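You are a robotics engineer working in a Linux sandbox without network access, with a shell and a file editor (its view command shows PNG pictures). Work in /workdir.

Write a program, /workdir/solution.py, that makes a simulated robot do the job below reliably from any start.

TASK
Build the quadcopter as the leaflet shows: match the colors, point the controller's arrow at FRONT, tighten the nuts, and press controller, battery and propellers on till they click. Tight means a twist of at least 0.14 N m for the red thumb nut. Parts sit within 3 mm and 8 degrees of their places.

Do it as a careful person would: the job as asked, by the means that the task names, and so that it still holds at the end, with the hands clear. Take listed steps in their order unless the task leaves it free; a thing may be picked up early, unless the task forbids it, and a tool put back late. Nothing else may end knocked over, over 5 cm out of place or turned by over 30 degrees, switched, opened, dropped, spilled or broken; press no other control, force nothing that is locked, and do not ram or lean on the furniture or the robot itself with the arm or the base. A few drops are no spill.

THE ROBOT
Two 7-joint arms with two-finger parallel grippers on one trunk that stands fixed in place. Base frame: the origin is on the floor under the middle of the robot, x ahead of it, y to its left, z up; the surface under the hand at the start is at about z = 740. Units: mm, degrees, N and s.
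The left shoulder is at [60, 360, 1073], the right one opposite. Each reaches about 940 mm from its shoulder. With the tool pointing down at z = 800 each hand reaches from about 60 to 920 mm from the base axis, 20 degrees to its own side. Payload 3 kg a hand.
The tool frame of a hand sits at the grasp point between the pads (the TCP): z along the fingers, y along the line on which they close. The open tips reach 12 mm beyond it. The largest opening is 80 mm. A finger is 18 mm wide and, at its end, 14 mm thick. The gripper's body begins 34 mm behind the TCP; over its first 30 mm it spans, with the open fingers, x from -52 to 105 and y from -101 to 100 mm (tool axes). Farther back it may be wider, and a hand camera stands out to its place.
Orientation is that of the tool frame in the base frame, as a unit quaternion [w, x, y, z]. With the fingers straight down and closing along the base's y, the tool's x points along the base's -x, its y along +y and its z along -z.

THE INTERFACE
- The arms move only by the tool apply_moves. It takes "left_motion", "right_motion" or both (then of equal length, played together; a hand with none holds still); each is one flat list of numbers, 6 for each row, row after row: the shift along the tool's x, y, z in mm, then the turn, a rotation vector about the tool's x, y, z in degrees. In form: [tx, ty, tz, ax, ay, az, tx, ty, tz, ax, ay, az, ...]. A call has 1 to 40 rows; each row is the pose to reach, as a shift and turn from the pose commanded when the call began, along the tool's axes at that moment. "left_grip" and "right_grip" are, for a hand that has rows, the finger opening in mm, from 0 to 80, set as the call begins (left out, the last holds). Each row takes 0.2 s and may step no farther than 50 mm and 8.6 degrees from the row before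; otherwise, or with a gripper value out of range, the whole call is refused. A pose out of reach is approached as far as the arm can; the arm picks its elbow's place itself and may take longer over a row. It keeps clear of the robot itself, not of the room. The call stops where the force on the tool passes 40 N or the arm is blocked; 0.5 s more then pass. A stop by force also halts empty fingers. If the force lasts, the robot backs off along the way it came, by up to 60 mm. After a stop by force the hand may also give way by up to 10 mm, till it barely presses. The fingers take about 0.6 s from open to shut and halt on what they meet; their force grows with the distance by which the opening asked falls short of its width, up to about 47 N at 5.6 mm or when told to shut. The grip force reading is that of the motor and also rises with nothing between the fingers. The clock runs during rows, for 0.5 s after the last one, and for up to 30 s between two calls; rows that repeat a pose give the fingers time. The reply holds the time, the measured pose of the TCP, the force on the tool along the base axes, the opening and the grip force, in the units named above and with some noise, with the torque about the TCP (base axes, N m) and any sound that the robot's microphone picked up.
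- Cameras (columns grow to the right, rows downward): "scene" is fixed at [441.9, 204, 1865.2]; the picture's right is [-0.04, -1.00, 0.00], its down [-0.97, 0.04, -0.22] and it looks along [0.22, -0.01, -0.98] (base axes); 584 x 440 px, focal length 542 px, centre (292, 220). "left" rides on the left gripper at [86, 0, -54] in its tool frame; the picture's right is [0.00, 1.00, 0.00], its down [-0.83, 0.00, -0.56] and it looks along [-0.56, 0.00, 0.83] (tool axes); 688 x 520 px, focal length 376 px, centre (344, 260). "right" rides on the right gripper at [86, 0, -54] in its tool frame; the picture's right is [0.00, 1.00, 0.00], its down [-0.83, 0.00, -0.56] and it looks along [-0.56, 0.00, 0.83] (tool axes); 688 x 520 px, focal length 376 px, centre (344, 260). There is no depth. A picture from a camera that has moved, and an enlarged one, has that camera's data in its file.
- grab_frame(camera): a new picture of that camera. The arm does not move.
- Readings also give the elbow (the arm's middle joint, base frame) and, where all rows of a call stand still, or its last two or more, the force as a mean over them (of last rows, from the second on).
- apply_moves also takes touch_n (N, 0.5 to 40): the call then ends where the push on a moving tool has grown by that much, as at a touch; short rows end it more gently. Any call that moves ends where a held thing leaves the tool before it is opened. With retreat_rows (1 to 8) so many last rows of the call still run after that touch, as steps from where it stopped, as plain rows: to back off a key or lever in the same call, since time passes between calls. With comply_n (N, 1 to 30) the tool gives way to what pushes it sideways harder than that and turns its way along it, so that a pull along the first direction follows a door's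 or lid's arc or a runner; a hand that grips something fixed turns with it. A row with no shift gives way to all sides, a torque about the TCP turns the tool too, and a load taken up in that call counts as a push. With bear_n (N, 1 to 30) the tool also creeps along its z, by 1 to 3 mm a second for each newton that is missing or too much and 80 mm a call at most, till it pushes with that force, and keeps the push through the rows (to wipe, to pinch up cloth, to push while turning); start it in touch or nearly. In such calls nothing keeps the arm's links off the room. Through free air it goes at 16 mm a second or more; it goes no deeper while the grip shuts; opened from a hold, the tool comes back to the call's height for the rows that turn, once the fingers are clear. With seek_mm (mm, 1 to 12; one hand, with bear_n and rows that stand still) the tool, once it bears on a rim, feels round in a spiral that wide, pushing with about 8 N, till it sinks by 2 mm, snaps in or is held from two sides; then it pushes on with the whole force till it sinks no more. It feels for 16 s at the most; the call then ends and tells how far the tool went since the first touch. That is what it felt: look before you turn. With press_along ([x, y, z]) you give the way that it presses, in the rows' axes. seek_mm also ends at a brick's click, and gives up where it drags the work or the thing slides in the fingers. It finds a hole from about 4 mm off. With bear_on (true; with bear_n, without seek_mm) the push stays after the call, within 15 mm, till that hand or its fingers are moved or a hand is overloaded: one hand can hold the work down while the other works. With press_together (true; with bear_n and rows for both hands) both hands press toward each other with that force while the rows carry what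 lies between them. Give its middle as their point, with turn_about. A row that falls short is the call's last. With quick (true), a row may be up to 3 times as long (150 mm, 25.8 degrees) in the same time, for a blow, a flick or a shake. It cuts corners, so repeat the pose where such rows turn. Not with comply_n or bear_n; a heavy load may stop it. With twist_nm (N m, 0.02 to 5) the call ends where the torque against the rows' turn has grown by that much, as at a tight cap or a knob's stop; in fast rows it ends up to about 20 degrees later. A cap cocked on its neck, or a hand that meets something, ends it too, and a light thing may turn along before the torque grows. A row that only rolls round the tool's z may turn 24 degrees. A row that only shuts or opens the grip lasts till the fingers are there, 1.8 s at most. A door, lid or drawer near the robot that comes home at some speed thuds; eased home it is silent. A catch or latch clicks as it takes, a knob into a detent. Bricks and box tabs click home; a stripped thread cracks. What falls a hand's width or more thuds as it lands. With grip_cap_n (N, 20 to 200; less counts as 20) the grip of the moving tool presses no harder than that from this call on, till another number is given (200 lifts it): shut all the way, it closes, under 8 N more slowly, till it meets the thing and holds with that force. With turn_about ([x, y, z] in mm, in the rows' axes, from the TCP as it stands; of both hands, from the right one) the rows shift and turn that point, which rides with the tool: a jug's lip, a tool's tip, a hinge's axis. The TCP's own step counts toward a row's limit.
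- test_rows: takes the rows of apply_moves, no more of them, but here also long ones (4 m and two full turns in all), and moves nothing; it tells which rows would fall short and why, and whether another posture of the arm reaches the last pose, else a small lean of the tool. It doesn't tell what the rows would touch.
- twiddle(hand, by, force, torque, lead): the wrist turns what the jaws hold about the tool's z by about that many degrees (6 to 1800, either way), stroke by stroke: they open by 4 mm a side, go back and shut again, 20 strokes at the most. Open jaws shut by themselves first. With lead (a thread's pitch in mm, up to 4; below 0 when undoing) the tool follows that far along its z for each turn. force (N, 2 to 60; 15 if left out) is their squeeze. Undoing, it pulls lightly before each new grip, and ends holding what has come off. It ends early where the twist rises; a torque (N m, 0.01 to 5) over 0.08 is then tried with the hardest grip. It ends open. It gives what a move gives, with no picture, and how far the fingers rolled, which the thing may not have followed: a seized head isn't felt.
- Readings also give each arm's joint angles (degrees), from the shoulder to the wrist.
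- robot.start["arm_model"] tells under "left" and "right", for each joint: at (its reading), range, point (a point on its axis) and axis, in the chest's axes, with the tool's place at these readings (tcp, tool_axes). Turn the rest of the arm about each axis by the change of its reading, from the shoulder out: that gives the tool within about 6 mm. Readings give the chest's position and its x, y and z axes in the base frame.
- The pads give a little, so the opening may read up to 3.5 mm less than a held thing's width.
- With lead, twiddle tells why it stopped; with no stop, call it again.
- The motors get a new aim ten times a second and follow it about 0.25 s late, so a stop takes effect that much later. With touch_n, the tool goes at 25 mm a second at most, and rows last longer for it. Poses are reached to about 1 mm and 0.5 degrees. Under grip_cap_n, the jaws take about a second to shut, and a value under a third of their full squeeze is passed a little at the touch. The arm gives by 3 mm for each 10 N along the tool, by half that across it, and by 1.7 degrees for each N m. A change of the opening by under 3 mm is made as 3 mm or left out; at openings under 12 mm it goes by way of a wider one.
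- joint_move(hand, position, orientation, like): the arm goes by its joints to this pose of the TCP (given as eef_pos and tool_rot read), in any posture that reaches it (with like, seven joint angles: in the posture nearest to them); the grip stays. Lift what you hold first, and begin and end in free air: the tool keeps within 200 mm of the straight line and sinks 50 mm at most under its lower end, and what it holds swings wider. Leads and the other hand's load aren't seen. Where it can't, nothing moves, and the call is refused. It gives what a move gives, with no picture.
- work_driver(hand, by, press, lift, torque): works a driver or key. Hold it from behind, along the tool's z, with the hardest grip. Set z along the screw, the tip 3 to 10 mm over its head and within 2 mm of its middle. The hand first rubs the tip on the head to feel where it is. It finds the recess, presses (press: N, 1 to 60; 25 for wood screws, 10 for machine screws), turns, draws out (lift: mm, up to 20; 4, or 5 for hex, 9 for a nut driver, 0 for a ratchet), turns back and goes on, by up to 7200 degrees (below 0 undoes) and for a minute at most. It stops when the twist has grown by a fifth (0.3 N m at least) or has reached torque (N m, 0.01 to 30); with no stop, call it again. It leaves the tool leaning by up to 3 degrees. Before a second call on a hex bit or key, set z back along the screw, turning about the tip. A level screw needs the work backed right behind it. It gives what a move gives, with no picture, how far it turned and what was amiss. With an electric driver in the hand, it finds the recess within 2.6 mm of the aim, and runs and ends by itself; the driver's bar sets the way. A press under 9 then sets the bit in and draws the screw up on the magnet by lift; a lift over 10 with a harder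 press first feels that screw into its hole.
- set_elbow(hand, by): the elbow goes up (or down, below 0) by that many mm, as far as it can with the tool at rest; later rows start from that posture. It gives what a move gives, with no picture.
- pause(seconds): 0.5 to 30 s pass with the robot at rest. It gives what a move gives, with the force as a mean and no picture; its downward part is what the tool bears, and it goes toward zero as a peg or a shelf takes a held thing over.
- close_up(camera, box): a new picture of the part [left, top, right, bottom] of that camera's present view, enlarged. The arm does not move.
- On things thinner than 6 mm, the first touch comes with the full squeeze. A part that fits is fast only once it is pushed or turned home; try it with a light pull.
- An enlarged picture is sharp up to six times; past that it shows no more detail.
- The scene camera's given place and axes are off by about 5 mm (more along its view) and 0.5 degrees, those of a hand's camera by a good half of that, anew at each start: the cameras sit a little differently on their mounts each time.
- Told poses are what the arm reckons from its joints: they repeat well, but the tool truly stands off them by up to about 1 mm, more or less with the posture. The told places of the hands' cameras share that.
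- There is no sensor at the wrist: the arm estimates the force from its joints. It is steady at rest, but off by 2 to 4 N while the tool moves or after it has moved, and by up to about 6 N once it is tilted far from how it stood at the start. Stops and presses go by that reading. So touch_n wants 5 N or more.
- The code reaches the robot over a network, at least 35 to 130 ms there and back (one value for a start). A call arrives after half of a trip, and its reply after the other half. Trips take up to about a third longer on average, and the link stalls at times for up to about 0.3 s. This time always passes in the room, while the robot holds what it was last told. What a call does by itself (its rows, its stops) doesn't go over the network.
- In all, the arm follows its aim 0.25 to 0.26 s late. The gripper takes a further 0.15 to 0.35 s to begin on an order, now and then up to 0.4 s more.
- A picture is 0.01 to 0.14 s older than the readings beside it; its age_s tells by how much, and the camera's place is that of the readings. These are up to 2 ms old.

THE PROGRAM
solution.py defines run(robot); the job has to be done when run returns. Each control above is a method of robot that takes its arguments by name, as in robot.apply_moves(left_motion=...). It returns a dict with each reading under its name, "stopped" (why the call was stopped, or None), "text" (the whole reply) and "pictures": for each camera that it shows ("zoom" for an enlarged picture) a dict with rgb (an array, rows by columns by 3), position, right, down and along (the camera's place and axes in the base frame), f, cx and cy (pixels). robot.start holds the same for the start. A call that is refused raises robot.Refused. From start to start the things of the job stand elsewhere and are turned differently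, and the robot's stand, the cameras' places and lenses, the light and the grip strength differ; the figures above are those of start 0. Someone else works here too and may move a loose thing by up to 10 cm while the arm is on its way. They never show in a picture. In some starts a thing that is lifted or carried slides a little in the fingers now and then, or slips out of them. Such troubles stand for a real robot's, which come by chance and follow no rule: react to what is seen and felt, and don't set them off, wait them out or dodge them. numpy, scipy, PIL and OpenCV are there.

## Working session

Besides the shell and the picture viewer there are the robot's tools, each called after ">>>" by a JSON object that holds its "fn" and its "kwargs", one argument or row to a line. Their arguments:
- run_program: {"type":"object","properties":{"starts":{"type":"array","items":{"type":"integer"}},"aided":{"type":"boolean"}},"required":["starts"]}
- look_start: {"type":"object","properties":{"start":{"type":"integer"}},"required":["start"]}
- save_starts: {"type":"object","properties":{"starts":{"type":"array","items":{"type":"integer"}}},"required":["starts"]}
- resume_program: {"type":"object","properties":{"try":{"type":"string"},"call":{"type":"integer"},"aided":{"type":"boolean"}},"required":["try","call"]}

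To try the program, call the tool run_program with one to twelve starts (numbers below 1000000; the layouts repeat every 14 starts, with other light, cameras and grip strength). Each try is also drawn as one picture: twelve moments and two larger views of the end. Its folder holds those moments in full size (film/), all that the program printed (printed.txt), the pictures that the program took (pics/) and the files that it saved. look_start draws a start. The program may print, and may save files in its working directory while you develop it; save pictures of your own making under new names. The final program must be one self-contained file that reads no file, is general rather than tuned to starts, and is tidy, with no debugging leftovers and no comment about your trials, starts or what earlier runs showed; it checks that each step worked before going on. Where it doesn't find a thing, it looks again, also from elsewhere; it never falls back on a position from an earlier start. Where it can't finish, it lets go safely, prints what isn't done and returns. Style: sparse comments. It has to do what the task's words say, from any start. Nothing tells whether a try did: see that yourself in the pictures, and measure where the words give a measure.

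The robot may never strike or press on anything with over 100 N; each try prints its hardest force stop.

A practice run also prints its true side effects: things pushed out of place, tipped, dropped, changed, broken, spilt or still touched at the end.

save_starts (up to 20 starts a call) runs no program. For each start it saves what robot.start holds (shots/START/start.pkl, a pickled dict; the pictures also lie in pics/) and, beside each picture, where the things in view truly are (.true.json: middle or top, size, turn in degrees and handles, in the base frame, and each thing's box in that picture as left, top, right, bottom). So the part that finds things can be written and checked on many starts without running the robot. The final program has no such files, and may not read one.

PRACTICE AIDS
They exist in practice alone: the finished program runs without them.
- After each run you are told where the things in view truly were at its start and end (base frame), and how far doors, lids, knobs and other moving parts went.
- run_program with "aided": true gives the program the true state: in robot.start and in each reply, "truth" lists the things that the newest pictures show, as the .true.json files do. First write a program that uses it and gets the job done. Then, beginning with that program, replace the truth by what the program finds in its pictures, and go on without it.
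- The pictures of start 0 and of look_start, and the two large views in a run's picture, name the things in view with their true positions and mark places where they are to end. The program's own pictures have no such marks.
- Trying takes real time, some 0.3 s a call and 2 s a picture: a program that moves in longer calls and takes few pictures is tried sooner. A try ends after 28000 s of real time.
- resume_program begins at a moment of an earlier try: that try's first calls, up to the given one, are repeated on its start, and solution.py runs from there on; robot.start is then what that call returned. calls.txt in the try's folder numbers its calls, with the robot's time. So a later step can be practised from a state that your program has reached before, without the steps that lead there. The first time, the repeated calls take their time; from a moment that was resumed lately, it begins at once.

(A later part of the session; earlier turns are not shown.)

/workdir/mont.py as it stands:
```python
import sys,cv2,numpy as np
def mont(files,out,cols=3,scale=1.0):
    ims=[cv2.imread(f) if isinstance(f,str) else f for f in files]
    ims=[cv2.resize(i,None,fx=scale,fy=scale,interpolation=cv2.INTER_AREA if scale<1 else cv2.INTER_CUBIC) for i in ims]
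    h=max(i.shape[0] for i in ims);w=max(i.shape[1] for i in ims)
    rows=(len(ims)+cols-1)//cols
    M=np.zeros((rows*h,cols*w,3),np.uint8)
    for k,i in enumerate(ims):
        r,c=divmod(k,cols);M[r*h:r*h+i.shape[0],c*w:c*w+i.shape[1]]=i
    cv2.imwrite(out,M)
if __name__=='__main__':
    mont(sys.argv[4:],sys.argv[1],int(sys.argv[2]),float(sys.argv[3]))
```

>>> {"fn": "run_program", "kwargs": {
  "starts": [112,113,114,115,116,117,119,120,121,123],
  "aided": true
}}

```text
start 112: the program ran to its end; ended at 2423 s after 1581 calls; force stops 1, the hardest at 44 N; side effects: none; picture: runs/030_start112/film.png
truly, at the start (base frame, mm): quadcopter belly plate middle [681.0, 82.0, 773.0], turned -47.0 degrees; orange motor arm middle [667.0, 586.0, 763.0], turned 41.0 degrees; deck spacer middle [677.0, 394.0, 758.0], turned 132.0 degrees; blue motor arm middle [768.0, 464.0, 777.0], turned 0.0 degrees; deck spacer middle [818.0, 499.0, 758.0], turned -89.0 degrees; orange motor arm middle [825.0, 306.0, 758.0], turned 83.0 degrees; deck spacer middle [678.0, 449.0, 758.0], turned -27.0 degrees; blue motor arm middle [768.0, 406.0, 777.0], turned 0.0 degrees; deck spacer middle [611.0, 441.0, 758.0], turned 149.0 degrees; battery deck middle [643.0, -93.0, 754.0], turned -109.0 degrees; orange propeller middle [762.0, -155.0, 757.0], turned -2.0 degrees; red thumb nut middle [655.0, -241.0, 758.0], turned -92.0 degrees; blue propeller middle [764.0, -97.0, 757.0], turned -2.0 degrees; red thumb nut middle [653.0, -291.0, 758.0], turned -92.0 degrees; orange propeller middle [760.0, -213.0, 757.0], turned -2.0 degrees; red thumb nut middle [601.0, -239.0, 758.0], turned -92.0 degrees
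truly, at the end (base frame, mm): quadcopter belly plate middle [646.0, 46.0, 773.0], turned -86.0 degrees; orange motor arm middle [591.0, 95.0, 770.0], turned 139.0 degrees; deck spacer middle [676.0, 80.0, 782.0], turned 140.0 degrees; blue motor arm middle [597.0, -9.0, 770.0], turned -133.0 degrees; deck spacer middle [612.0, 76.0, 782.0], turned 8.0 degrees; orange motor arm middle [702.0, -2.0, 770.0], turned -40.0 degrees; deck spacer middle [681.0, 16.0, 782.0], turned -180.0 degrees; blue motor arm middle [695.0, 101.0, 770.0], turned 48.0 degrees; deck spacer middle [616.0, 11.0, 782.0], turned 148.0 degrees; battery deck middle [647.0, 46.0, 798.0], turned 94.0 degrees; orange propeller middle [734.0, -29.0, 799.0], turned -40.0 degrees; red thumb nut middle [617.0, 12.0, 811.0], turned -20.0 degrees; blue propeller middle [723.0, 131.0, 799.0], turned -132.0 degrees; red thumb nut middle [681.0, 16.0, 811.0], turned 38.0 degrees; orange propeller middle [560.0, 123.0, 799.0], turned -41.0 degrees; red thumb nut middle [612.0, 76.0, 811.0], turned 77.0 degrees
Trouble: the blue arm slipped out of the fingers (dev)
Trouble: the orange arm slipped out of the fingers (dev)
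Trouble: the orange arm slipped out of the fingers (dev)
Trouble: the controller slipped out of the fingers (dev)
Trouble: the controller slipped out of the fingers (dev)
Trouble: the spacer slipped out of the fingers (dev)
Trouble: the spacer slipped out of the fingers (dev)
Trouble: the blue propeller slipped out of the fingers (dev)
Trouble: the blue propeller slipped out of the fingers (dev)
The quadcopter is built.

start 113: the program ran to its end; ended at 2255 s after 1379 calls; force stops 0; side effects: none; picture: runs/030_start113/film.png
truly, at the start (base frame, mm): quadcopter belly plate middle [661.0, 19.0, 773.0], turned -63.0 degrees; orange motor arm middle [750.0, 407.0, 775.0], turned 27.0 degrees; deck spacer middle [612.0, 300.0, 758.0], turned 121.0 degrees; blue motor arm middle [768.0, 314.0, 777.0], turned 0.0 degrees; deck spacer middle [687.0, 236.0, 758.0], turned -46.0 degrees; orange motor arm middle [731.0, 153.0, 764.0], turned 28.0 degrees; deck spacer middle [607.0, 355.0, 758.0], turned -64.0 degrees; blue motor arm middle [768.0, 256.0, 777.0], turned 0.0 degrees; deck spacer middle [669.0, 268.0, 758.0], turned -81.0 degrees; battery deck middle [627.0, -247.0, 754.0], turned -163.0 degrees; orange propeller middle [785.0, -316.0, 757.0], turned -1.0 degrees; red thumb nut middle [680.0, -403.0, 758.0], turned -91.0 degrees; blue propeller middle [787.0, -258.0, 757.0], turned -1.0 degrees; red thumb nut middle [679.0, -453.0, 758.0], turned -91.0 degrees; orange propeller middle [784.0, -374.0, 757.0], turned -1.0 degrees; red thumb nut middle [626.0, -402.0, 758.0], turned -91.0 degrees
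truly, at the end (base frame, mm): quadcopter belly plate middle [701.0, 26.0, 773.0], turned -103.0 degrees; orange motor arm middle [739.0, -36.0, 770.0], turned -58.0 degrees; deck spacer middle [662.0, 3.0, 782.0], turned 53.0 degrees; blue motor arm middle [763.0, 64.0, 770.0], turned 31.0 degrees; orange motor arm middle [662.0, 89.0, 770.0], turned 122.0 degrees; deck spacer middle [724.0, -12.0, 782.0], turned -18.0 degrees; blue motor arm middle [638.0, -12.0, 770.0], turned -148.0 degrees; deck spacer middle [739.0, 50.0, 782.0], turned -52.0 degrees; battery deck middle [701.0, 26.0, 798.0], turned 77.0 degrees; orange propeller middle [761.0, -71.0, 799.0], turned -58.0 degrees; red thumb nut middle [724.0, -12.0, 811.0], turned 66.0 degrees; blue propeller middle [799.0, 86.0, 799.0], turned 31.0 degrees; red thumb nut middle [677.0, 65.0, 811.0], turned -60.0 degrees; orange propeller middle [639.0, 125.0, 799.0], turned -57.0 degrees; red thumb nut middle [662.0, 2.0, 811.0], turned -72.0 degrees; blue propeller middle [603.0, -34.0, 799.0], turned 32.0 degrees
Trouble: the nut slipped out of the fingers (dev)
Trouble: the nut slipped out of the fingers (dev)
Trouble: the nut is not where it was
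Trouble: the nut slipped out of the fingers (dev)
Trouble: the nut slipped out of the fingers (dev)
Trouble: the blue propeller slipped out of the fingers (dev)
The quadcopter is built.

start 114: the program ran to its end; ended at 1677 s after 1078 calls; force stops 2, the hardest at 45 N; side effects: none; picture: runs/030_start114/film.png
truly, at the start (base frame, mm): quadcopter belly plate middle [800.0, 131.0, 773.0], turned -79.0 degrees; orange motor arm middle [805.0, 635.0, 760.0], turned -64.0 degrees; deck spacer middle [736.0, 530.0, 758.0], turned -18.0 degrees; blue motor arm middle [818.0, 464.0, 777.0], turned 0.0 degrees; deck spacer middle [699.0, 591.0, 750.0], turned 98.0 degrees; orange motor arm middle [857.0, 333.0, 763.0], turned -1.0 degrees; deck spacer middle [713.0, 486.0, 758.0], turned 167.0 degrees; blue motor arm middle [818.0, 406.0, 777.0], turned 0.0 degrees; deck spacer middle [723.0, 430.0, 758.0], turned -67.0 degrees; battery deck middle [669.0, -68.0, 754.0], turned 8.0 degrees; orange propeller middle [830.0, -158.0, 757.0], turned -7.0 degrees; red thumb nut middle [715.0, -233.0, 758.0], turned -97.0 degrees; blue propeller middle [837.0, -101.0, 757.0], turned -7.0 degrees; red thumb nut middle [697.0, -301.0, 758.0], turned -117.0 degrees; orange propeller middle [822.0, -216.0, 757.0], turned -7.0 degrees; red thumb nut middle [662.0, -226.0, 758.0], turned -97.0 degrees
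truly, at the end (base frame, mm): quadcopter belly plate middle [694.0, 71.0, 773.0], turned -88.0 degrees; orange motor arm middle [747.0, 20.0, 770.0], turned -44.0 degrees; deck spacer middle [725.0, 104.0, 782.0], turned -68.0 degrees; blue motor arm middle [643.0, 18.0, 770.0], turned -135.0 degrees; deck spacer middle [661.0, 102.0, 782.0], turned -142.0 degrees; orange motor arm middle [639.0, 120.0, 770.0], turned 139.0 degrees; deck spacer middle [727.0, 39.0, 782.0], turned -175.0 degrees; blue motor arm middle [745.0, 124.0, 770.0], turned 46.0 degrees; deck spacer middle [663.0, 37.0, 782.0], turned 80.0 degrees; battery deck middle [694.0, 70.0, 798.0], turned -88.0 degrees; orange propeller middle [777.0, -9.0, 799.0], turned -43.0 degrees; red thumb nut middle [663.0, 38.0, 811.0], turned -178.0 degrees; blue propeller middle [773.0, 154.0, 799.0], turned -133.0 degrees; red thumb nut middle [727.0, 40.0, 811.0], turned -15.0 degrees; orange propeller middle [608.0, 148.0, 799.0], turned 140.0 degrees; red thumb nut middle [661.0, 102.0, 811.0], turned 19.0 degrees
Trouble: the orange arm slipped out of the fingers (dev)
Trouble: the controller slipped out of the fingers (dev)
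Trouble: the spacer slipped out of the fingers (dev)
Trouble: the spacer slipped out of the fingers (dev)
The quadcopter is built.

start 115: the program ran to its end; ended at 1819 s after 1279 calls; force stops 1, the hardest at 46 N; side effects: none; picture: runs/030_start115/film.png
truly, at the start (base frame, mm): quadcopter belly plate middle [746.0, 103.0, 773.0], turned -179.0 degrees; orange motor arm middle [827.0, 509.0, 763.0], turned 99.0 degrees; deck spacer middle [646.0, 413.0, 758.0], turned 88.0 degrees; blue motor arm middle [768.0, 414.0, 777.0], turned 0.0 degrees; deck spacer middle [687.0, 387.0, 758.0], turned -33.0 degrees; orange motor arm middle [854.0, 268.0, 760.0], turned -127.0 degrees; deck spacer middle [671.0, 529.0, 750.0], turned 78.0 degrees; blue motor arm middle [768.0, 356.0, 777.0], turned 0.0 degrees; deck spacer middle [613.0, 485.0, 758.0], turned -33.0 degrees; battery deck middle [635.0, -160.0, 754.0], turned -88.0 degrees; orange propeller middle [767.0, -207.0, 757.0], turned 2.0 degrees; red thumb nut middle [665.0, -299.0, 758.0], turned -88.0 degrees; blue propeller middle [765.0, -149.0, 757.0], turned 2.0 degrees; red thumb nut middle [667.0, -349.0, 758.0], turned -88.0 degrees; orange propeller middle [768.0, -265.0, 757.0], turned 2.0 degrees; red thumb nut middle [611.0, -301.0, 758.0], turned -88.0 degrees
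truly, at the end (base frame, mm): quadcopter belly plate middle [646.0, 153.0, 773.0], turned -94.0 degrees; orange motor arm middle [597.0, 208.0, 770.0], turned 132.0 degrees; deck spacer middle [612.0, 123.0, 782.0], turned -154.0 degrees; blue motor arm middle [592.0, 104.0, 770.0], turned -136.0 degrees; deck spacer middle [680.0, 183.0, 782.0], turned -155.0 degrees; orange motor arm middle [693.0, 97.0, 770.0], turned -51.0 degrees; deck spacer middle [616.0, 187.0, 782.0], turned 85.0 degrees; blue motor arm middle [701.0, 201.0, 770.0], turned 42.0 degrees; battery deck middle [646.0, 153.0, 798.0], turned -94.0 degrees; orange propeller middle [767.0, -207.0, 757.0], turned 2.0 degrees; red thumb nut middle [675.0, 119.0, 811.0], turned 128.0 degrees; blue propeller middle [765.0, -149.0, 757.0], turned 2.0 degrees; red thumb nut middle [612.0, 123.0, 811.0], turned 142.0 degrees; orange propeller middle [768.0, -265.0, 757.0], turned 2.0 degrees; red thumb nut middle [680.0, 183.0, 811.0], turned 45.0 degrees; blue propeller middle [770.0, -323.0, 757.0], turned 2.0 degrees
Trouble: the plate slipped out of the fingers (dev)
Trouble: the spacer slipped out of the fingers (dev)
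Trouble: the deck slipped out of the fingers
Trouble: the nut slipped out of the fingers (dev)
Trouble: the battery slipped out of the fingers (dev)
Trouble: the battery slipped out of the fingers (dev)
Trouble: the battery slipped out of the fingers (dev)
Trouble: no battery was found
Trouble: no battery was found
Trouble: no battery was found
Trouble: no battery was found
Trouble: no battery was found
Not done: battery, blue propeller, orange propeller, blue propeller, orange propeller

start 116: the program ran to its end; ended at 895 s after 449 calls; force stops 0; side effects: none; picture: runs/030_start116/film.png
truly, at the start (base frame, mm): quadcopter belly plate middle [694.0, 144.0, 773.0], turned 141.0 degrees; orange motor arm middle [761.0, 465.0, 777.0], turned -2.0 degrees; deck spacer middle [696.0, 540.0, 750.0], turned -30.0 degrees; blue motor arm middle [638.0, 357.0, 768.0], turned 178.0 degrees; deck spacer middle [799.0, 551.0, 750.0], turned 160.0 degrees; orange motor arm middle [867.0, 343.0, 760.0], turned 109.0 degrees; deck spacer middle [833.0, 546.0, 750.0], turned -75.0 degrees; blue motor arm middle [579.0, 518.0, 758.0], turned -73.0 degrees; deck spacer middle [675.0, 466.0, 758.0], turned 58.0 degrees; battery deck middle [653.0, -159.0, 754.0], turned -87.0 degrees; orange propeller middle [785.0, -203.0, 757.0], turned 3.0 degrees; red thumb nut middle [686.0, -297.0, 758.0], turned -87.0 degrees; blue propeller middle [782.0, -145.0, 757.0], turned 3.0 degrees; red thumb nut middle [704.0, -343.0, 758.0], turned 24.0 degrees; orange propeller middle [788.0, -261.0, 757.0], turned 3.0 degrees; red thumb nut middle [632.0, -300.0, 758.0], turned -87.0 degrees
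truly, at the end (base frame, mm): quadcopter belly plate middle [685.0, 21.0, 782.0], turned -88.0 degrees; orange motor arm middle [728.0, 399.0, 776.0], turned -62.0 degrees; deck spacer middle [696.0, 540.0, 750.0], turned -30.0 degrees; blue motor arm middle [592.0, 41.0, 753.0], turned -162.0 degrees; deck spacer middle [799.0, 551.0, 750.0], turned 160.0 degrees; orange motor arm middle [867.0, 343.0, 760.0], turned 109.0 degrees; deck spacer middle [833.0, 546.0, 750.0], turned -75.0 degrees; blue motor arm middle [579.0, 518.0, 758.0], turned -73.0 degrees; deck spacer middle [675.0, 466.0, 758.0], turned 58.0 degrees; battery deck middle [653.0, -159.0, 754.0], turned -87.0 degrees; orange propeller middle [785.0, -203.0, 757.0], turned 3.0 degrees; red thumb nut middle [686.0, -297.0, 758.0], turned -87.0 degrees; blue propeller middle [782.0, -145.0, 757.0], turned 3.0 degrees; red thumb nut middle [704.0, -343.0, 758.0], turned 24.0 degrees; orange propeller middle [788.0, -261.0, 757.0], turned 3.0 degrees; red thumb nut middle [632.0, -300.0, 758.0], turned -87.0 degrees
Trouble: the blue arm slipped out of the fingers (dev)
Trouble: the belly plate was not found
Trouble: the belly plate was not found
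Trouble: the belly plate was not found
Trouble: the belly plate was not found
Trouble: the belly plate was not found
Trouble: the belly plate was not found
Trouble: the belly plate was not found
Not done: blue arm, orange arm, blue arm, orange arm, controller, spacer, spacer, spacer, spacer, deck, nut, nut, nut, nut, battery, blue propeller, orange propeller, blue propeller, orange propeller

start 117: the program ran to its end; ended at 2491 s after 1300 calls; force stops 0; side effects: none; picture: runs/030_start117/film.png
truly, at the start (base frame, mm): quadcopter belly plate middle [694.0, -29.0, 773.0], turned -175.0 degrees; orange motor arm middle [772.0, 366.0, 777.0], turned -1.0 degrees; deck spacer middle [777.0, 443.0, 750.0], turned -151.0 degrees; blue motor arm middle [771.0, 308.0, 777.0], turned -1.0 degrees; deck spacer middle [611.0, 340.0, 758.0], turned 122.0 degrees; orange motor arm middle [739.0, 155.0, 768.0], turned 0.0 degrees; deck spacer middle [651.0, 364.0, 758.0], turned -108.0 degrees; blue motor arm middle [770.0, 250.0, 777.0], turned -1.0 degrees; deck spacer middle [759.0, 407.0, 758.0], turned 125.0 degrees; battery deck middle [646.0, -265.0, 754.0], turned -87.0 degrees; orange propeller middle [778.0, -309.0, 757.0], turned 3.0 degrees; red thumb nut middle [679.0, -403.0, 758.0], turned -87.0 degrees; blue propeller middle [775.0, -251.0, 757.0], turned 3.0 degrees; red thumb nut middle [680.0, -443.0, 758.0], turned -162.0 degrees; orange propeller middle [781.0, -367.0, 757.0], turned 3.0 degrees; red thumb nut middle [625.0, -406.0, 758.0], turned -87.0 degrees
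truly, at the end (base frame, mm): quadcopter belly plate middle [639.0, -101.0, 773.0], turned -98.0 degrees; orange motor arm middle [685.0, -159.0, 770.0], turned -50.0 degrees; deck spacer middle [555.0, -54.0, 747.0], turned -113.0 degrees; blue motor arm middle [698.0, -56.0, 770.0], turned 38.0 degrees; deck spacer middle [612.0, -65.0, 782.0], turned -5.0 degrees; orange motor arm middle [595.0, -43.0, 770.0], turned 128.0 degrees; deck spacer middle [676.0, -73.0, 782.0], turned -176.0 degrees; blue motor arm middle [582.0, -147.0, 770.0], turned -140.0 degrees; deck spacer middle [603.0, -129.0, 782.0], turned -42.0 degrees; battery deck middle [646.0, -265.0, 754.0], turned -87.0 degrees; orange propeller middle [778.0, -309.0, 757.0], turned 3.0 degrees; red thumb nut middle [679.0, -403.0, 758.0], turned -87.0 degrees; blue propeller middle [775.0, -251.0, 757.0], turned 3.0 degrees; red thumb nut middle [680.0, -443.0, 758.0], turned -162.0 degrees; orange propeller middle [781.0, -367.0, 757.0], turned 3.0 degrees; red thumb nut middle [625.0, -406.0, 758.0], turned -87.0 degrees
Trouble: the spacer slipped out of the fingers (dev)
Trouble: the spacer slipped out of the fingers
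Trouble: the spacer slipped out of the fingers (dev)
Trouble: the spacer is not where it was
Trouble: the spacer does not go in
Trouble: the spacer does not go in
Trouble: the spacer slipped out of the fingers (dev)
Trouble: the spacer slipped out of the fingers
Trouble: the spacer does not go in
Trouble: the spacer slipped out of the fingers (dev)
Not done: spacer, spacer, deck, nut, nut, nut, nut, battery, blue propeller, orange propeller, blue propeller, orange propeller

start 119: the program ran to its end; ended at 2444 s after 1389 calls; force stops 0; side effects: none; picture: runs/030_start119/film.png
truly, at the start (base frame, mm): quadcopter belly plate middle [664.0, -97.0, 773.0], turned -139.0 degrees; orange motor arm middle [778.0, 316.0, 777.0], turned -3.0 degrees; deck spacer middle [562.0, 300.0, 750.0], turned -163.0 degrees; blue motor arm middle [776.0, 258.0, 777.0], turned -3.0 degrees; deck spacer middle [680.0, 211.0, 758.0], turned 84.0 degrees; orange motor arm middle [806.0, 30.0, 753.0], turned -1.0 degrees; deck spacer middle [694.0, 398.0, 750.0], turned -53.0 degrees; blue motor arm middle [806.0, 185.0, 766.0], turned 174.0 degrees; deck spacer middle [765.0, 396.0, 750.0], turned -126.0 degrees; battery deck middle [662.0, -318.0, 754.0], turned -87.0 degrees; orange propeller middle [794.0, -363.0, 757.0], turned 3.0 degrees; red thumb nut middle [694.0, -457.0, 758.0], turned -87.0 degrees; blue propeller middle [791.0, -305.0, 757.0], turned 3.0 degrees; red thumb nut middle [697.0, -507.0, 758.0], turned -87.0 degrees; orange propeller middle [790.0, -409.0, 755.0], turned 14.0 degrees; red thumb nut middle [640.0, -459.0, 758.0], turned -87.0 degrees
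truly, at the end (base frame, mm): quadcopter belly plate middle [629.0, -136.0, 773.0], turned -73.0 degrees; orange motor arm middle [693.0, -173.0, 770.0], turned -31.0 degrees; deck spacer middle [574.0, 138.0, 747.0], turned 177.0 degrees; blue motor arm middle [665.0, -73.0, 770.0], turned 59.0 degrees; deck spacer middle [589.0, -114.0, 782.0], turned 162.0 degrees; orange motor arm middle [565.0, -100.0, 770.0], turned 149.0 degrees; deck spacer middle [605.0, 1.0, 750.0], turned 31.0 degrees; blue motor arm middle [593.0, -200.0, 770.0], turned -120.0 degrees; deck spacer middle [651.0, -97.0, 782.0], turned 159.0 degrees; battery deck middle [662.0, -318.0, 754.0], turned -87.0 degrees; orange propeller middle [794.0, -363.0, 757.0], turned 3.0 degrees; red thumb nut middle [694.0, -457.0, 758.0], turned -87.0 degrees; blue propeller middle [791.0, -305.0, 757.0], turned 3.0 degrees; red thumb nut middle [697.0, -507.0, 758.0], turned -87.0 degrees; orange propeller middle [790.0, -409.0, 755.0], turned 14.0 degrees; red thumb nut middle [640.0, -459.0, 758.0], turned -87.0 degrees
Trouble: the orange arm slipped out of the fingers (dev)
Trouble: the spacer slipped out of the fingers (dev)
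Trouble: the spacer slipped out of the fingers (dev)
Trouble: the spacer does not go in
Trouble: the frame is not where it was
Trouble: the spacer slipped out of the fingers (dev)
Trouble: the spacer does not go in
Trouble: the spacer does not go in
Trouble: the spacer does not go in
Not done: spacer, spacer, spacer, deck, nut, nut, nut, nut, battery, blue propeller, orange propeller, blue propeller, orange propeller

start 120: the program ran to its end; ended at 1787 s after 1192 calls; force stops 0; side effects: none; picture: runs/030_start120/film.png
truly, at the start (base frame, mm): quadcopter belly plate middle [818.0, 161.0, 773.0], turned -92.0 degrees; orange motor arm middle [723.0, 588.0, 760.0], turned 166.0 degrees; deck spacer middle [695.0, 537.0, 758.0], turned -90.0 degrees; blue motor arm middle [877.0, 563.0, 763.0], turned 101.0 degrees; deck spacer middle [721.0, 493.0, 758.0], turned 114.0 degrees; orange motor arm middle [847.0, 259.0, 760.0], turned 146.0 degrees; deck spacer middle [684.0, 419.0, 758.0], turned 110.0 degrees; blue motor arm middle [805.0, 450.0, 777.0], turned 5.0 degrees; deck spacer middle [663.0, 478.0, 758.0], turned 118.0 degrees; battery deck middle [698.0, -99.0, 754.0], turned -85.0 degrees; orange propeller middle [832.0, -139.0, 757.0], turned 5.0 degrees; red thumb nut middle [754.0, -245.0, 758.0], turned 46.0 degrees; blue propeller middle [827.0, -81.0, 757.0], turned 5.0 degrees; red thumb nut middle [740.0, -286.0, 758.0], turned -85.0 degrees; orange propeller middle [837.0, -196.0, 757.0], turned 5.0 degrees; red thumb nut middle [682.0, -241.0, 758.0], turned -85.0 degrees
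truly, at the end (base frame, mm): quadcopter belly plate middle [678.0, 195.0, 773.0], turned -93.0 degrees; orange motor arm middle [627.0, 249.0, 770.0], turned 134.0 degrees; deck spacer middle [644.0, 165.0, 782.0], turned 31.0 degrees; blue motor arm middle [733.0, 244.0, 770.0], turned 41.0 degrees; deck spacer middle [712.0, 225.0, 782.0], turned 165.0 degrees; orange motor arm middle [727.0, 140.0, 770.0], turned -48.0 degrees; deck spacer middle [709.0, 162.0, 782.0], turned 93.0 degrees; blue motor arm middle [625.0, 145.0, 770.0], turned -135.0 degrees; deck spacer middle [648.0, 229.0, 782.0], turned -153.0 degrees; battery deck middle [678.0, 195.0, 798.0], turned -93.0 degrees; orange propeller middle [832.0, -139.0, 757.0], turned 5.0 degrees; red thumb nut middle [708.0, 162.0, 811.0], turned -171.0 degrees; blue propeller middle [827.0, -81.0, 757.0], turned 5.0 degrees; red thumb nut middle [644.0, 165.0, 811.0], turned -100.0 degrees; orange propeller middle [837.0, -196.0, 757.0], turned 5.0 degrees; red thumb nut middle [648.0, 229.0, 811.0], turned 95.0 degrees
Trouble: the orange arm slipped out of the fingers (dev)
Trouble: the orange arm is not where it was
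Trouble: the nut is not in the fingers as it should be
Trouble: the battery slipped out of the fingers (dev)
Trouble: no battery was found
Trouble: no battery was found
Trouble: no battery was found
Trouble: no battery was found
Trouble: no battery was found
Trouble: no battery was found
Trouble: no battery was found
Not done: battery, blue propeller, orange propeller, blue propeller, orange propeller

start 121: the program ran to its end; ended at 3900 s after 2416 calls; force stops 0; side effects: none; picture: runs/030_start121/film.png
truly, at the start (base frame, mm): quadcopter belly plate middle [732.0, 44.0, 773.0], turned 5.0 degrees; orange motor arm middle [867.0, 373.0, 764.0], turned -175.0 degrees; deck spacer middle [876.0, 438.0, 746.0], turned -1.0 degrees; blue motor arm middle [818.0, 314.0, 777.0], turned 0.0 degrees; deck spacer middle [685.0, 285.0, 758.0], turned 137.0 degrees; orange motor arm middle [921.0, 180.0, 753.0], turned -82.0 degrees; deck spacer middle [787.0, 428.0, 750.0], turned 87.0 degrees; blue motor arm middle [690.0, 400.0, 768.0], turned 176.0 degrees; deck spacer middle [660.0, 353.0, 758.0], turned -90.0 degrees; battery deck middle [679.0, -252.0, 754.0], turned -94.0 degrees; orange propeller middle [805.0, -311.0, 757.0], turned -4.0 degrees; red thumb nut middle [696.0, -393.0, 758.0], turned -94.0 degrees; blue propeller middle [809.0, -253.0, 757.0], turned -4.0 degrees; red thumb nut middle [704.0, -459.0, 758.0], turned 28.0 degrees; orange propeller middle [801.0, -369.0, 757.0], turned -4.0 degrees; red thumb nut middle [642.0, -390.0, 758.0], turned -94.0 degrees
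truly, at the end (base frame, mm): quadcopter belly plate middle [674.0, -45.0, 773.0], turned -85.0 degrees; orange motor arm middle [731.0, -91.0, 770.0], turned -38.0 degrees; blue motor arm middle [625.0, -101.0, 770.0], turned -133.0 degrees; deck spacer middle [704.0, -10.0, 782.0], turned -50.0 degrees; orange motor arm middle [619.0, 4.0, 770.0], turned 137.0 degrees; blue motor arm middle [722.0, 12.0, 770.0], turned 50.0 degrees; deck spacer middle [639.0, -16.0, 782.0], turned -80.0 degrees; battery deck middle [674.0, -45.0, 798.0], turned -85.0 degrees; orange propeller middle [764.0, -117.0, 799.0], turned -38.0 degrees; red thumb nut middle [640.0, -16.0, 811.0], turned 60.0 degrees; blue propeller middle [748.0, 44.0, 799.0], turned 50.0 degrees; red thumb nut middle [704.0, -11.0, 811.0], turned -134.0 degrees; orange propeller middle [588.0, 32.0, 799.0], turned -42.0 degrees; red thumb nut middle [709.0, -74.0, 811.0], turned 150.0 degrees; blue propeller middle [596.0, -131.0, 799.0], turned 47.0 degrees; red thumb nut middle [645.0, -80.0, 811.0], turned 143.0 degrees
Trouble: the orange arm slipped out of the fingers (dev)
Trouble: the spacer slipped out of the fingers (dev)
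Trouble: the spacer slipped out of the fingers (dev)
Trouble: the spacer slipped out of the fingers (dev)
Trouble: the deck slipped out of the fingers (dev)
Trouble: the nut slipped out of the fingers (dev)
Trouble: the nut slipped out of the fingers (dev)
Trouble: the nut slipped out of the fingers (dev)
Trouble: the battery slipped out of the fingers
Trouble: the orange propeller slipped out of the fingers (dev)
Trouble: the blue propeller slipped out of the fingers (dev)
Trouble: the blue propeller is not in the fingers as it should be
Trouble: the blue propeller is not in the fingers as it should be
Trouble: the blue propeller slipped out of the fingers (dev)
Trouble: the frame is not where it was
Trouble: the orange propeller slipped out of the fingers (dev)
Trouble: no way was found to take the blue propeller
Trouble: no way was found to take the blue propeller
Trouble: no way was found to take the blue propeller
Trouble: the blue propeller slipped out of the fingers (dev)
The quadcopter is built.

start 123: the program ran to its end; ended at 2432 s after 1446 calls; force stops 1, the hardest at 40 N; side effects: none; picture: runs/030_start123/film.png
truly, at the start (base frame, mm): quadcopter belly plate middle [736.0, 9.0, 773.0], turned -72.0 degrees; orange motor arm middle [828.0, 499.0, 758.0], turned -99.0 degrees; deck spacer middle [680.0, 464.0, 758.0], turned 112.0 degrees; blue motor arm middle [856.0, 373.0, 766.0], turned -167.0 degrees; deck spacer middle [741.0, 498.0, 750.0], turned 150.0 degrees; orange motor arm middle [815.0, 147.0, 760.0], turned 98.0 degrees; deck spacer middle [728.0, 419.0, 758.0], turned 113.0 degrees; blue motor arm middle [818.0, 306.0, 777.0], turned 0.0 degrees; deck spacer middle [660.0, 365.0, 758.0], turned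 19.0 degrees; battery deck middle [683.0, -206.0, 754.0], turned -88.0 degrees; orange propeller middle [815.0, -253.0, 757.0], turned 2.0 degrees; red thumb nut middle [714.0, -346.0, 758.0], turned -88.0 degrees; blue propeller middle [813.0, -195.0, 757.0], turned 2.0 degrees; red thumb nut middle [715.0, -395.0, 758.0], turned -88.0 degrees; orange propeller middle [817.0, -311.0, 757.0], turned 2.0 degrees; red thumb nut middle [660.0, -347.0, 758.0], turned -88.0 degrees
truly, at the end (base frame, mm): quadcopter belly plate middle [690.0, 98.0, 773.0], turned -93.0 degrees; orange motor arm middle [639.0, 151.0, 770.0], turned 135.0 degrees; blue motor arm middle [637.0, 47.0, 770.0], turned -135.0 degrees; orange motor arm middle [740.0, 43.0, 770.0], turned -48.0 degrees; blue motor arm middle [746.0, 146.0, 770.0], turned 40.0 degrees; battery deck middle [691.0, 98.0, 798.0], turned 87.0 degrees; orange propeller middle [823.0, -232.0, 757.0], turned 8.0 degrees; red thumb nut middle [657.0, 67.0, 811.0], turned -42.0 degrees; blue propeller middle [608.0, 18.0, 799.0], turned 44.0 degrees; red thumb nut middle [660.0, 131.0, 811.0], turned 74.0 degrees; orange propeller middle [815.0, -220.0, 757.0], turned 1.0 degrees; red thumb nut middle [724.0, 128.0, 811.0], turned 77.0 degrees; blue propeller middle [848.0, -373.0, 755.0], turned 65.0 degrees; red thumb nut middle [721.0, 64.0, 811.0], turned 21.0 degrees; yellow flight battery middle [691.0, 98.0, 807.0], turned 88.0 degrees; arm kit board middle [765.0, 335.0, 756.0], turned -90.0 degrees
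Trouble: the spacer is not in the fingers as it should be
Trouble: the spacer slipped out of the fingers (dev)
Trouble: the nut slipped out of the fingers (dev)
Trouble: the nut slipped out of the fingers (dev)
Trouble: the orange propeller slipped out of the fingers (dev)
Trouble: the orange propeller is not in the fingers as it should be
Trouble: the orange propeller is not in the fingers as it should be
Trouble: the orange propeller is not in the fingers as it should be
Trouble: the orange propeller is not in the fingers as it should be
Trouble: the orange propeller is not in the fingers as it should be
Trouble: the orange propeller is not in the fingers as it should be
Trouble: the orange propeller is not in the fingers as it should be
Trouble: the orange propeller is not in the fingers as it should be
Not done: blue propeller, orange propeller, orange propeller
```

```bash
cd /workdir; grep -c DROP runs/030_*/dev.txt | tr '\n' ' '; echo; for r in 115 120; do grep -n "DROP batt\|examine batt\|slide" runs/030_start$r/dev.txt | cut -c1-170 | head -12; done
```

```text
runs/030_start112/dev.txt:9 runs/030_start113/dev.txt:5 runs/030_start114/dev.txt:4 runs/030_start115/dev.txt:6 runs/030_start116/dev.txt:1 runs/030_start117/dev.txt:4 runs/030_start119/dev.txt:4 runs/030_start120/dev.txt:2 runs/030_start121/dev.txt:13 runs/030_start123/dev.txt:4 
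276:[829 1172s 1453 c153] DROP battery [ 638.7 -207.6  800.2]
293:[895 1256s 1565 c161] DROP battery [642.5  15.6 835.3]
305:[953 1336s 1676 c166] DROP battery [643.   15.1 852. ]
308:[995 1413s 1745 c170] examine battery [1006.  -87.  755.] []
322:[1017 1436s 1773 c173] examine battery [644.  15. 773.] []
325:[1018 1440s 1777 c174] slide left 27.6 0.2 [644.  15. 773.] [ -98. -100.   -0.   -0.   -0.    0.] [  1. 140.   0.]
332:[1064 1510s 1860 c182] examine battery [646. 153. 773.] []
337:[1099 1558s 1900 c187] examine battery [1002.  -83.  755.] []
351:[1121 1578s 1923 c190] examine battery [646. 153. 772.] []
356:[1159 1648s 1975 c195] examine battery [1006.  -87.  755.] []
357:[1166 1664s 1989 c197] examine battery [647. 152. 773.] []
363:[1213 1736s 2046 c203] examine battery [646. 153. 772.] []
297:[853 1198s 1507 c160] DROP battery [679.1  78.9 853.2]
300:[900 1287s 1581 c165] examine battery [681.  79. 771.] []
305:[939 1346s 1638 c171] examine battery [681.  79. 772.] []
313:[977 1406s 1699 c179] examine battery [680.  80. 771.] []
316:[978 1410s 1702 c180] slide left 27.6 0.1 [680.  80. 771.] [ 85. -85.  -0.  -0.  -0.  -0.] [ -1. 120.   0.]
324:[1026 1508s 1808 c188] examine battery [677. 195. 772.] []
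332:[1061 1559s 1857 c196] examine battery [678. 196. 772.] []
340:[1103 1629s 1918 c204] examine battery [678. 196. 772.] []
345:[1144 1712s 1979 c210] examine battery [678. 195. 772.] []
353:[1179 1762s 2027 c218] examine battery [678. 196. 772.] []
```

```bash
cd /workdir && grep -n "DROP\|TROUBLE\|slide\|plan \|  in \|seek" runs/030_start119/dev.txt | sed -n 12,75p | cut -c1-170
```

```text
118:[351 527s 707 c86] plan orange arm right 0.3 True [589.  36. 769.] 0 17.8 tilts 0 0
128:[378 564s 747 c88]   in [-0.56 -0.53 -0.41 -0.22  0.02 -0.16] [ 0.  -0.2  0.2]
131:[383 569s 752 c89] plan controller left 1.2 True [634. 133. 754.] 0 39.4 tilts 0 0
140:[409 606s 790 c90]   in [ 0.13 -0.37  2.17  0.03  0.03  0.02] [-1.8  1.2  3.7]
146:[416 616s 809 c94] plan spacer left 0.8 True [765. 395. 749.] 0 12.9 tilts 0 0
154:[437 647s 845 c95]   in [-0.03  0.19 -0.18  0.2   0.02 -0.  ] [-1.6  1.2  3.5]
157:[442 652s 854 c98] plan spacer left 0.8 True [694. 398. 749.] 0 12.9 tilts 0 0
161:[454 674s 874 c98] DROP spacer [630.2 103.5 794. ]
162:[456 676s 876 c98] TROUBLE the spacer slipped out of the fingers (dev)
167:[498 757s 978 c125] plan spacer left 0.8 True [681. 211. 757.] 0 12.9 tilts 0 0
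173:[515 783s 1006 c125] DROP spacer [610.1  13.6 849.6]
174:[517 786s 1008 c125] TROUBLE the spacer slipped out of the fingers (dev)
179:[555 861s 1108 c154] plan spacer left 1.1 True [562. 300. 749.] 0 12.9 tilts 7 7
187:[579 892s 1145 c156]   in [ 0.03  0.18 19.84 -0.1   0.13  0.  ] [-0.8 -0.2  0.2]
190:[590 904s 1161 c157]   in [-0.57  0.04 19.79  0.07 -0.17  0.  ] [-0.1  0.2  0. ]
193:[600 913s 1177 c157]   in [ 0.39  0.42 19.98 -0.22 -0.04 -0.  ] [-0.2  0.6  0.5]
195:[601 930s 1241 c157]   seek [ 2.34 -1.76 19.4   0.14 -0.4   0.  ] [ 2.3 -4.2  8.3]
201:[611 942s 1266 c160]   in [ 0.48 -0.15 19.79  0.26  0.04 -0.  ] [0.4 0.8 1.2]
203:[612 959s 1329 c160]   seek [-1.02 -1.46 19.59  0.23 -0.03  0.  ] [-5.4 -2.3 10.3]
211:[626 973s 1359 c163]   in [-0.02  0.65 19.4   0.15  0.2  -0.  ] [-0.5  0.9  0.5]
213:[627 990s 1422 c163]   seek [-1.14 -1.56 19.32  0.12 -0.36  0.  ] [-3.4 -5.2  8.7]
216:[632 993s 1431 c164] TROUBLE the spacer does not go in
226:[694 1126s 1561 c188] slide right 17.8 0.2 [640.  -7. 773.] [-94. 103.  -0.  -0.   0.   0.] [  10. -140.   -0.]
238:[761 1254s 1701 c214] plan spacer left 1.6 True [563. 301. 749.] 0 12.9 tilts 8 7
252:[787 1294s 1756 c219]   in [-0.4   0.2  19.27  0.04  0.17 -0.  ] [-0.8  0.8 -0.1]
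258:[797 1306s 1777 c221]   in [-0.29 -0.17 19.44  0.13  0.18 -0.  ] [-0.6  1.5  0.8]
264:[807 1317s 1798 c223]   in [ 0.24  0.1  19.06  0.29  0.01 -0.  ] [-0.7  0.1  0.3]
266:[808 1334s 1858 c223]   seek [ 0.53  3.88 17.76  0.54  0.44 -0.  ] [3.1 3.4 6. ]
270:[813 1337s 1867 c225] TROUBLE the frame is not where it was
280:[863 1433s 1972 c249] plan spacer left 1.7 True [563. 300. 749.] 0 12.9 tilts 8 7
285:[878 1460s 1995 c250] DROP spacer [574.5 201.6 789.8]
286:[880 1463s 1996 c250] TROUBLE the spacer slipped out of the fingers (dev)
294:[938 1599s 2168 c314] plan spacer right 10.3 False [583.  48. 746.] 90 12.9 tilts 30 51
301:[967 1674s 2230 c318] plan spacer right 0.8 True [604.   2. 749.] 0 12.9 tilts 0 0
310:[998 1717s 2282 c319]   in [ 0.4  -0.27 19.54 -0.01 -0.04 -0.  ] [ 1.  -1.2 -1.2]
313:[1008 1727s 2299 c320]   in [ 0.13 -0.33 19.65  0.38  0.14 -0.  ] [-0.8 -0.2 -0.8]
316:[1018 1736s 2317 c321]   in [ 0.01  0.08 19.57 -0.12  0.03  0.  ] [ 0.5 -0.9 -1.2]
318:[1019 1754s 2375 c321]   seek [ 1.29 -0.97 18.57  0.06 -0.53  0.  ] [ 2.9 -5.   8.3]
324:[1029 1765s 2394 c323]   in [ 0.03  0.55 19.4   0.15 -0.08  0.  ] [ 0.3  0.  -2.7]
326:[1030 1782s 2459 c323]   seek [-3.38 -0.22 19.2   0.03  0.38 -0.  ] [-5.  -3.2  6.7]
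334:[1044 1796s 2487 c326]   in [ 0.2   0.22 19.68 -0.02 -0.03 -0.  ] [-0.6 -2.  -1.8]
336:[1045 1813s 2549 c326]   seek [-2.23  0.37 19.48  0.09 -0.23  0.  ] [-6.3 -5.4  8. ]
339:[1055 1823s 2566 c327]   in [ 0.49 -0.02 19.47 -0.05  0.15  0.  ] [-0.7 -0.3 -1.3]
341:[1056 1840s 2629 c327]   seek [-3.27 -0.33 19.28 -0.02  0.31  0.  ] [-4.1 -3.4  6.8]
342:[1057 1841s 2631 c327] TROUBLE the spacer does not go in
351:[1120 1960s 2755 c356] plan spacer right 0.8 True [ 758. -237.  749.] 0 12.9 tilts 0 0
354:[1132 1979s 2773 c359] plan spacer right 0.8 True [604.   2. 749.] 0 12.9 tilts 0 0
365:[1167 2031s 2821 c361]   in [-0.24  0.35 19.51  0.67 -0.18  0.  ] [ 0.3 -2.4 -2.4]
368:[1177 2040s 2835 c362]   in [ 0.1   0.31 19.65 -0.31  0.28  0.  ] [ 0.2 -1.8 -2.5]
371:[1188 2051s 2850 c363]   in [-0.26  0.52 19.67 -0.25  0.16  0.  ] [ 0.1 -1.2 -3.1]
373:[1189 2068s 2901 c363]   seek [ 2.08 -1.2  18.47  0.28 -0.05  0.  ] [4.5 0.  3.8]
384:[1204 2085s 2930 c367]   in [-0.05  0.29 19.73  0.15  0.03 -0.  ] [ 1.3 -1.8 -2.1]
386:[1205 2102s 2990 c367]   seek [ 1.48 -0.61 19.53  0.46 -0.04  0.  ] [ 4.  -5.4  5.9]
394:[1219 2116s 3015 c370]   in [ 0.25 -0.47 19.79  0.12  0.19 -0.  ] [ 0.5 -1.5 -0.9]
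396:[1220 2133s 3079 c370]   seek [ 0.83 -1.72 19.48  0.27  0.15 -0.  ] [ 2.4 -6.1  6. ]
397:[1221 2134s 3081 c370] TROUBLE the spacer does not go in
408:[1285 2267s 3209 c401] plan spacer right 0.8 True [605.   1. 749.] 0 12.9 tilts 0 0
416:[1315 2310s 3251 c403]   in [ 0.17  0.27 19.95 -0.26  0.02  0.  ] [-0.2 -2.  -3.4]
419:[1325 2320s 3266 c404]   in [ 0.25  0.55 19.59 -0.19  0.07  0.  ] [ 0.6 -1.6 -3.4]
422:[1335 2329s 3281 c405]   in [ 0.11  0.21 19.71  0.1   0.12 -0.  ] [ 0.4 -1.6 -3.2]
424:[1336 2346s 3333 c405]   seek [-2.44 -0.64 18.71 -0.21  0.22  0.  ] [-4.  -3.   4.8]
432:[1350 2361s 3363 c408]   in [-0.25  0.42 19.41 -0.04 -0.07 -0.  ] [-0.9 -1.8 -2.3]
434:[1351 2378s 3423 c408]   seek [-3.03 -0.49 19.41 -0.    0.35  0.  ] [-3.3 -5.6  7.2]
442:[1365 2392s 3450 c412]   in [-0.45  0.49 19.53  0.   -0.12  0.  ] [-0.1 -1.1 -2.6]
```

```bash
cd /workdir && ls runs/030_start115/*exam.jpg runs/030_start120/*exam.jpg runs/030_start116/*.jpg runs/030_start123/*pick.jpg | xargs -n1 basename | tr '\n' ' '; python3 mont.py v/a.png 1 0.7 runs/030_start115/s1017_exam.jpg runs/030_start120/s0900_exam.jpg
```

```text
s0040_exam.jpg s0095_exam.jpg s0120_exam.jpg s0239_exam.jpg s0325_exam.jpg s0995_exam.jpg s1017_exam.jpg s1064_exam.jpg s1099_exam.jpg s1121_exam.jpg s1159_exam.jpg s1166_exam.jpg s1213_exam.jpg s1248_exam.jpg s1271_exam.jpg s0030_survey.jpg s0040_exam.jpg s0045_pick.jpg s0066_exam.jpg s0074_exam.jpg s0079_pick.jpg s0086_exam.jpg s0092_pick.jpg s0146_survey.jpg s0157_exam.jpg s0162_pick.jpg s0184_exam.jpg s0222_exam.jpg s0232_exam.jpg s0232_survey.jpg s0267_survey.jpg s0277_exam.jpg s0308_survey.jpg s0319_exam.jpg s0349_survey.jpg s0359_exam.jpg s0388_survey.jpg s0398_exam.jpg s0429_survey.jpg s0440_exam.jpg s0040_exam.jpg s0065_exam.jpg s0176_exam.jpg s0215_exam.jpg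 s0302_exam.jpg s0374_exam.jpg s0462_exam.jpg s0900_exam.jpg s0939_exam.jpg s0977_exam.jpg s1026_exam.jpg s1061_exam.jpg s1103_exam.jpg s1144_exam.jpg s1179_exam.jpg s0044_pick.jpg s0076_pick.jpg s0114_pick.jpg s0158_pick.jpg s0189_pick.jpg s0227_pick.jpg s0268_pick.jpg s0317_pick.jpg s0348_pick.jpg s0378_pick.jpg s0407_pick.jpg s0438_pick.jpg s0483_pick.jpg s0533_pick.jpg s0566_pick.jpg s0596_pick.jpg s0621_pick.jpg s0650_pick.jpg s0706_pick.jpg s0735_pick.jpg s0763_pick.jpg s0791_pick.jpg s0848_pick.jpg s0874_pick.jpg s0904_pick.jpg s0958_pick.jpg s1013_pick.jpg s1053_pick.jpg s1101_pick.jpg s1151_pick.jpg s1240_pick.jpg s1289_pick.jpg s1338_pick.jpg s1378_pick.jpg s1430_pick.jpg 
```

View /workdir/v/a.png

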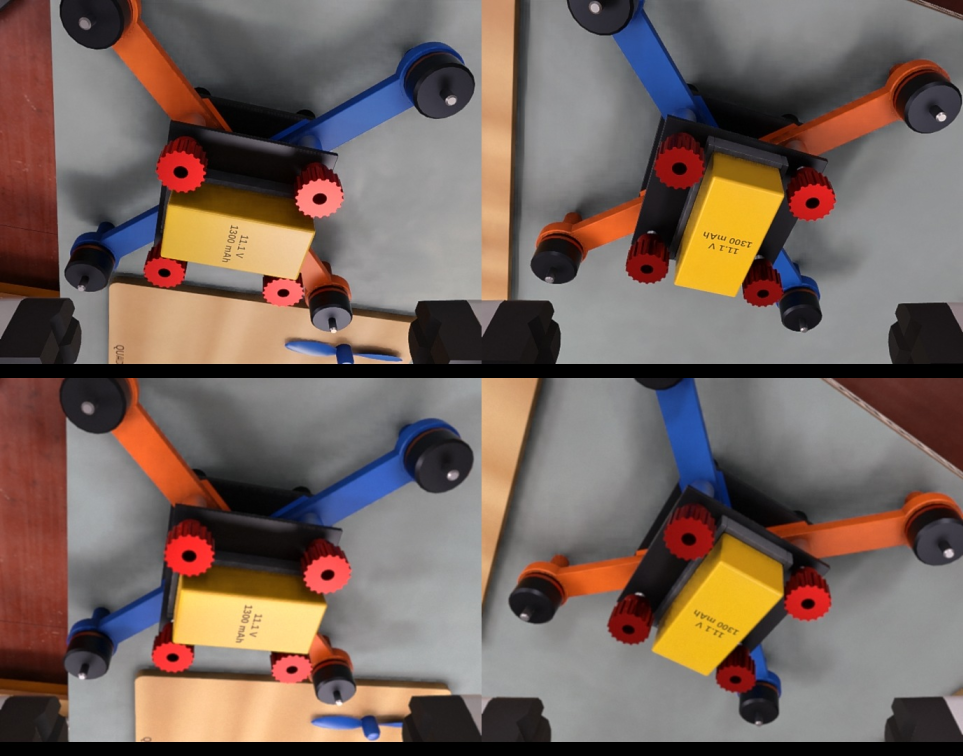

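```bash
cd /workdir && python3 t42.py runs/030_start115 1017 battery; python3 t42.py runs/030_start120 900 battery; sed -n 1,75p src/d_vision.py
```

```text
seed 6258 [662.25  26.72 755.25] 138.0
seed 5759 [623.68 -39.16 755.25] 102.0
    battery [642.  16. 798.] [(0, 0.04), (25, 0.03), (113, -0.02), (0, 0.11), (15, 0.08), (9, 0.02), (0, 0.11)]
    battery [637.  15. 802.] [(0, 0.05), (1, -0.03), (99, -0.05), (0, 0.0), (5, -0.03), (11, 0.09), (11, 0.09)]
[]
seed 9126 [703.28  97.03 754.82] 129.0
seed 3478 [686.5   43.36 754.82] 111.0
    battery [685.  88. 795.] [(0, 0.0), (22, -0.03), (57, 0.09), (0, 0.07), (11, 0.0), (18, 0.0), (74, 0.05), (57, 0.09)]
    battery [691.  83. 782.] [(0, 0.18), (19, 0.01), (69, 0.03), (0, 0.08), (8, 0.0), (14, -0.01), (117, 0.0), (0, 0.18)]
[]
def ramp(v, zero, one):
    return np.clip((v - zero) / (one - zero), 0, 1)


def likeness(rgb, colour):
    """How well pixels, balanced so that the table is a grey of 150, match a colour; 0 to 1."""
    r, g, b = np.moveaxis(np.log(np.maximum(rgb, 0) + 10), -1, 0)
    light = rgb.max(-1)
    if colour == ORANGE:
        return ramp(r - g, 0.42, 0.6) * ramp(g - b, 0.25, 0.45) * ramp(r - b, 0.85, 1.15) * ramp(r - g, 1.55, 1.3)
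    if colour == BLUE:
        return ramp(b - g, 0.18, 0.35) * ramp(b - r, 0.4, 0.65)
    if colour == RED:
        glare = ramp(r - g, 0.3, 0.45) * ramp(np.abs(g - b), 0.17, 0.1) * ramp(light, 170, 210)
        return np.maximum(ramp(r - g, 0.95, 1.25) * ramp(g - b, 0.5, 0.3), glare)
    if colour == YELLOW:
        return ramp(g - b, 0.65, 0.9) * ramp(r - g, 0.55, 0.42) * ramp(r - g, -0.15, 0)
    if colour == GREEN:
        return ramp(g - r, 0.3, 0.55) * ramp(g - b, 0.18, 0.35)
    if colour == WOOD:
        return ramp(r - g, 0.1, 0.16) * ramp(r - g, 0.56, 0.46) * ramp(g - b, 0.16, 0.26) * ramp(g - b, 0.9, 0.7)
    chroma = np.maximum(np.maximum(r, g), b) - np.minimum(np.minimum(r, g), b)
    if colour == TABLE:
        return ramp(chroma, 0.11, 0.07) * ramp(light, 70, 90) * ramp(light, 190, 175)
    pale = ramp(chroma, 0.6, 0.35)
    return pale * {WHITE: ramp(light, 140, 165), BLACK: ramp(light, 125, 85)}.get(colour, 1)


class Body:
    def __init__(self, shape, T, kind=None):
        self.shape, self.T, self.kind = shape, T, kind
        self.quality, self.examined = 0.0, False

    @property
    def middle(self):
        return apply(self.T, self.shape.middle)

    @property
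    def cloud(self):
        return apply(self.T, self.shape.cloud)


class View:
    """A picture with its camera's pose T (axes right, down, along) and what blocks its sight."""

    def __init__(self, picture, T, tint, blockers=()):
        rgb = picture["rgb"].astype(np.float32)
        rgb = (rgb + 0.0075 * np.maximum(rgb - 170, 0) ** 2) * np.float32(tint)  # undoes the squeezed highlights
        few = rgb[::4, ::4].reshape(-1, 3)
        grey = few[(np.ptp(np.log(few + 10), axis=1) < 0.06) & (few[:, 1] > 0.75 * few.mean()), 1]
        self.rgb = rgb * np.float32(150 / (np.median(grey) if len(grey) > 0.1 * len(few) else 1.2 * few.mean()))
        self.T, self.f, self.blockers = T, picture["f"], list(blockers)
        self.centre = np.array([picture["cx"], picture["cy"]]) - 0.5
        self.size = np.array(self.rgb.shape[1::-1])
        self.maps = {}

    @property
    def eye(self):
        return self.T[:3, 3]

    def project(self, P):
        c = (np.asarray(P, float) - self.eye) @ self.T[:3, :3]
        return c[..., :2] / np.maximum(c[..., 2:], 1) * self.f + self.centre

    def rays(self, uv):
        xy = (np.asarray(uv, float) - self.centre) / self.f
        return unit(np.concatenate([xy, np.ones_like(xy[..., :1])], -1)) @ self.T[:3, :3].T

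    def ground(self, uv, z):
        d = self.rays(uv)
        return self.eye + d * (z - self.eye[2]) / np.minimum(d[..., 2:], -1e-3)

    def inside(self, uv, margin=0):
        return ((uv >= margin) & (uv <= self.size - 1 - margin)).all(-1)
```

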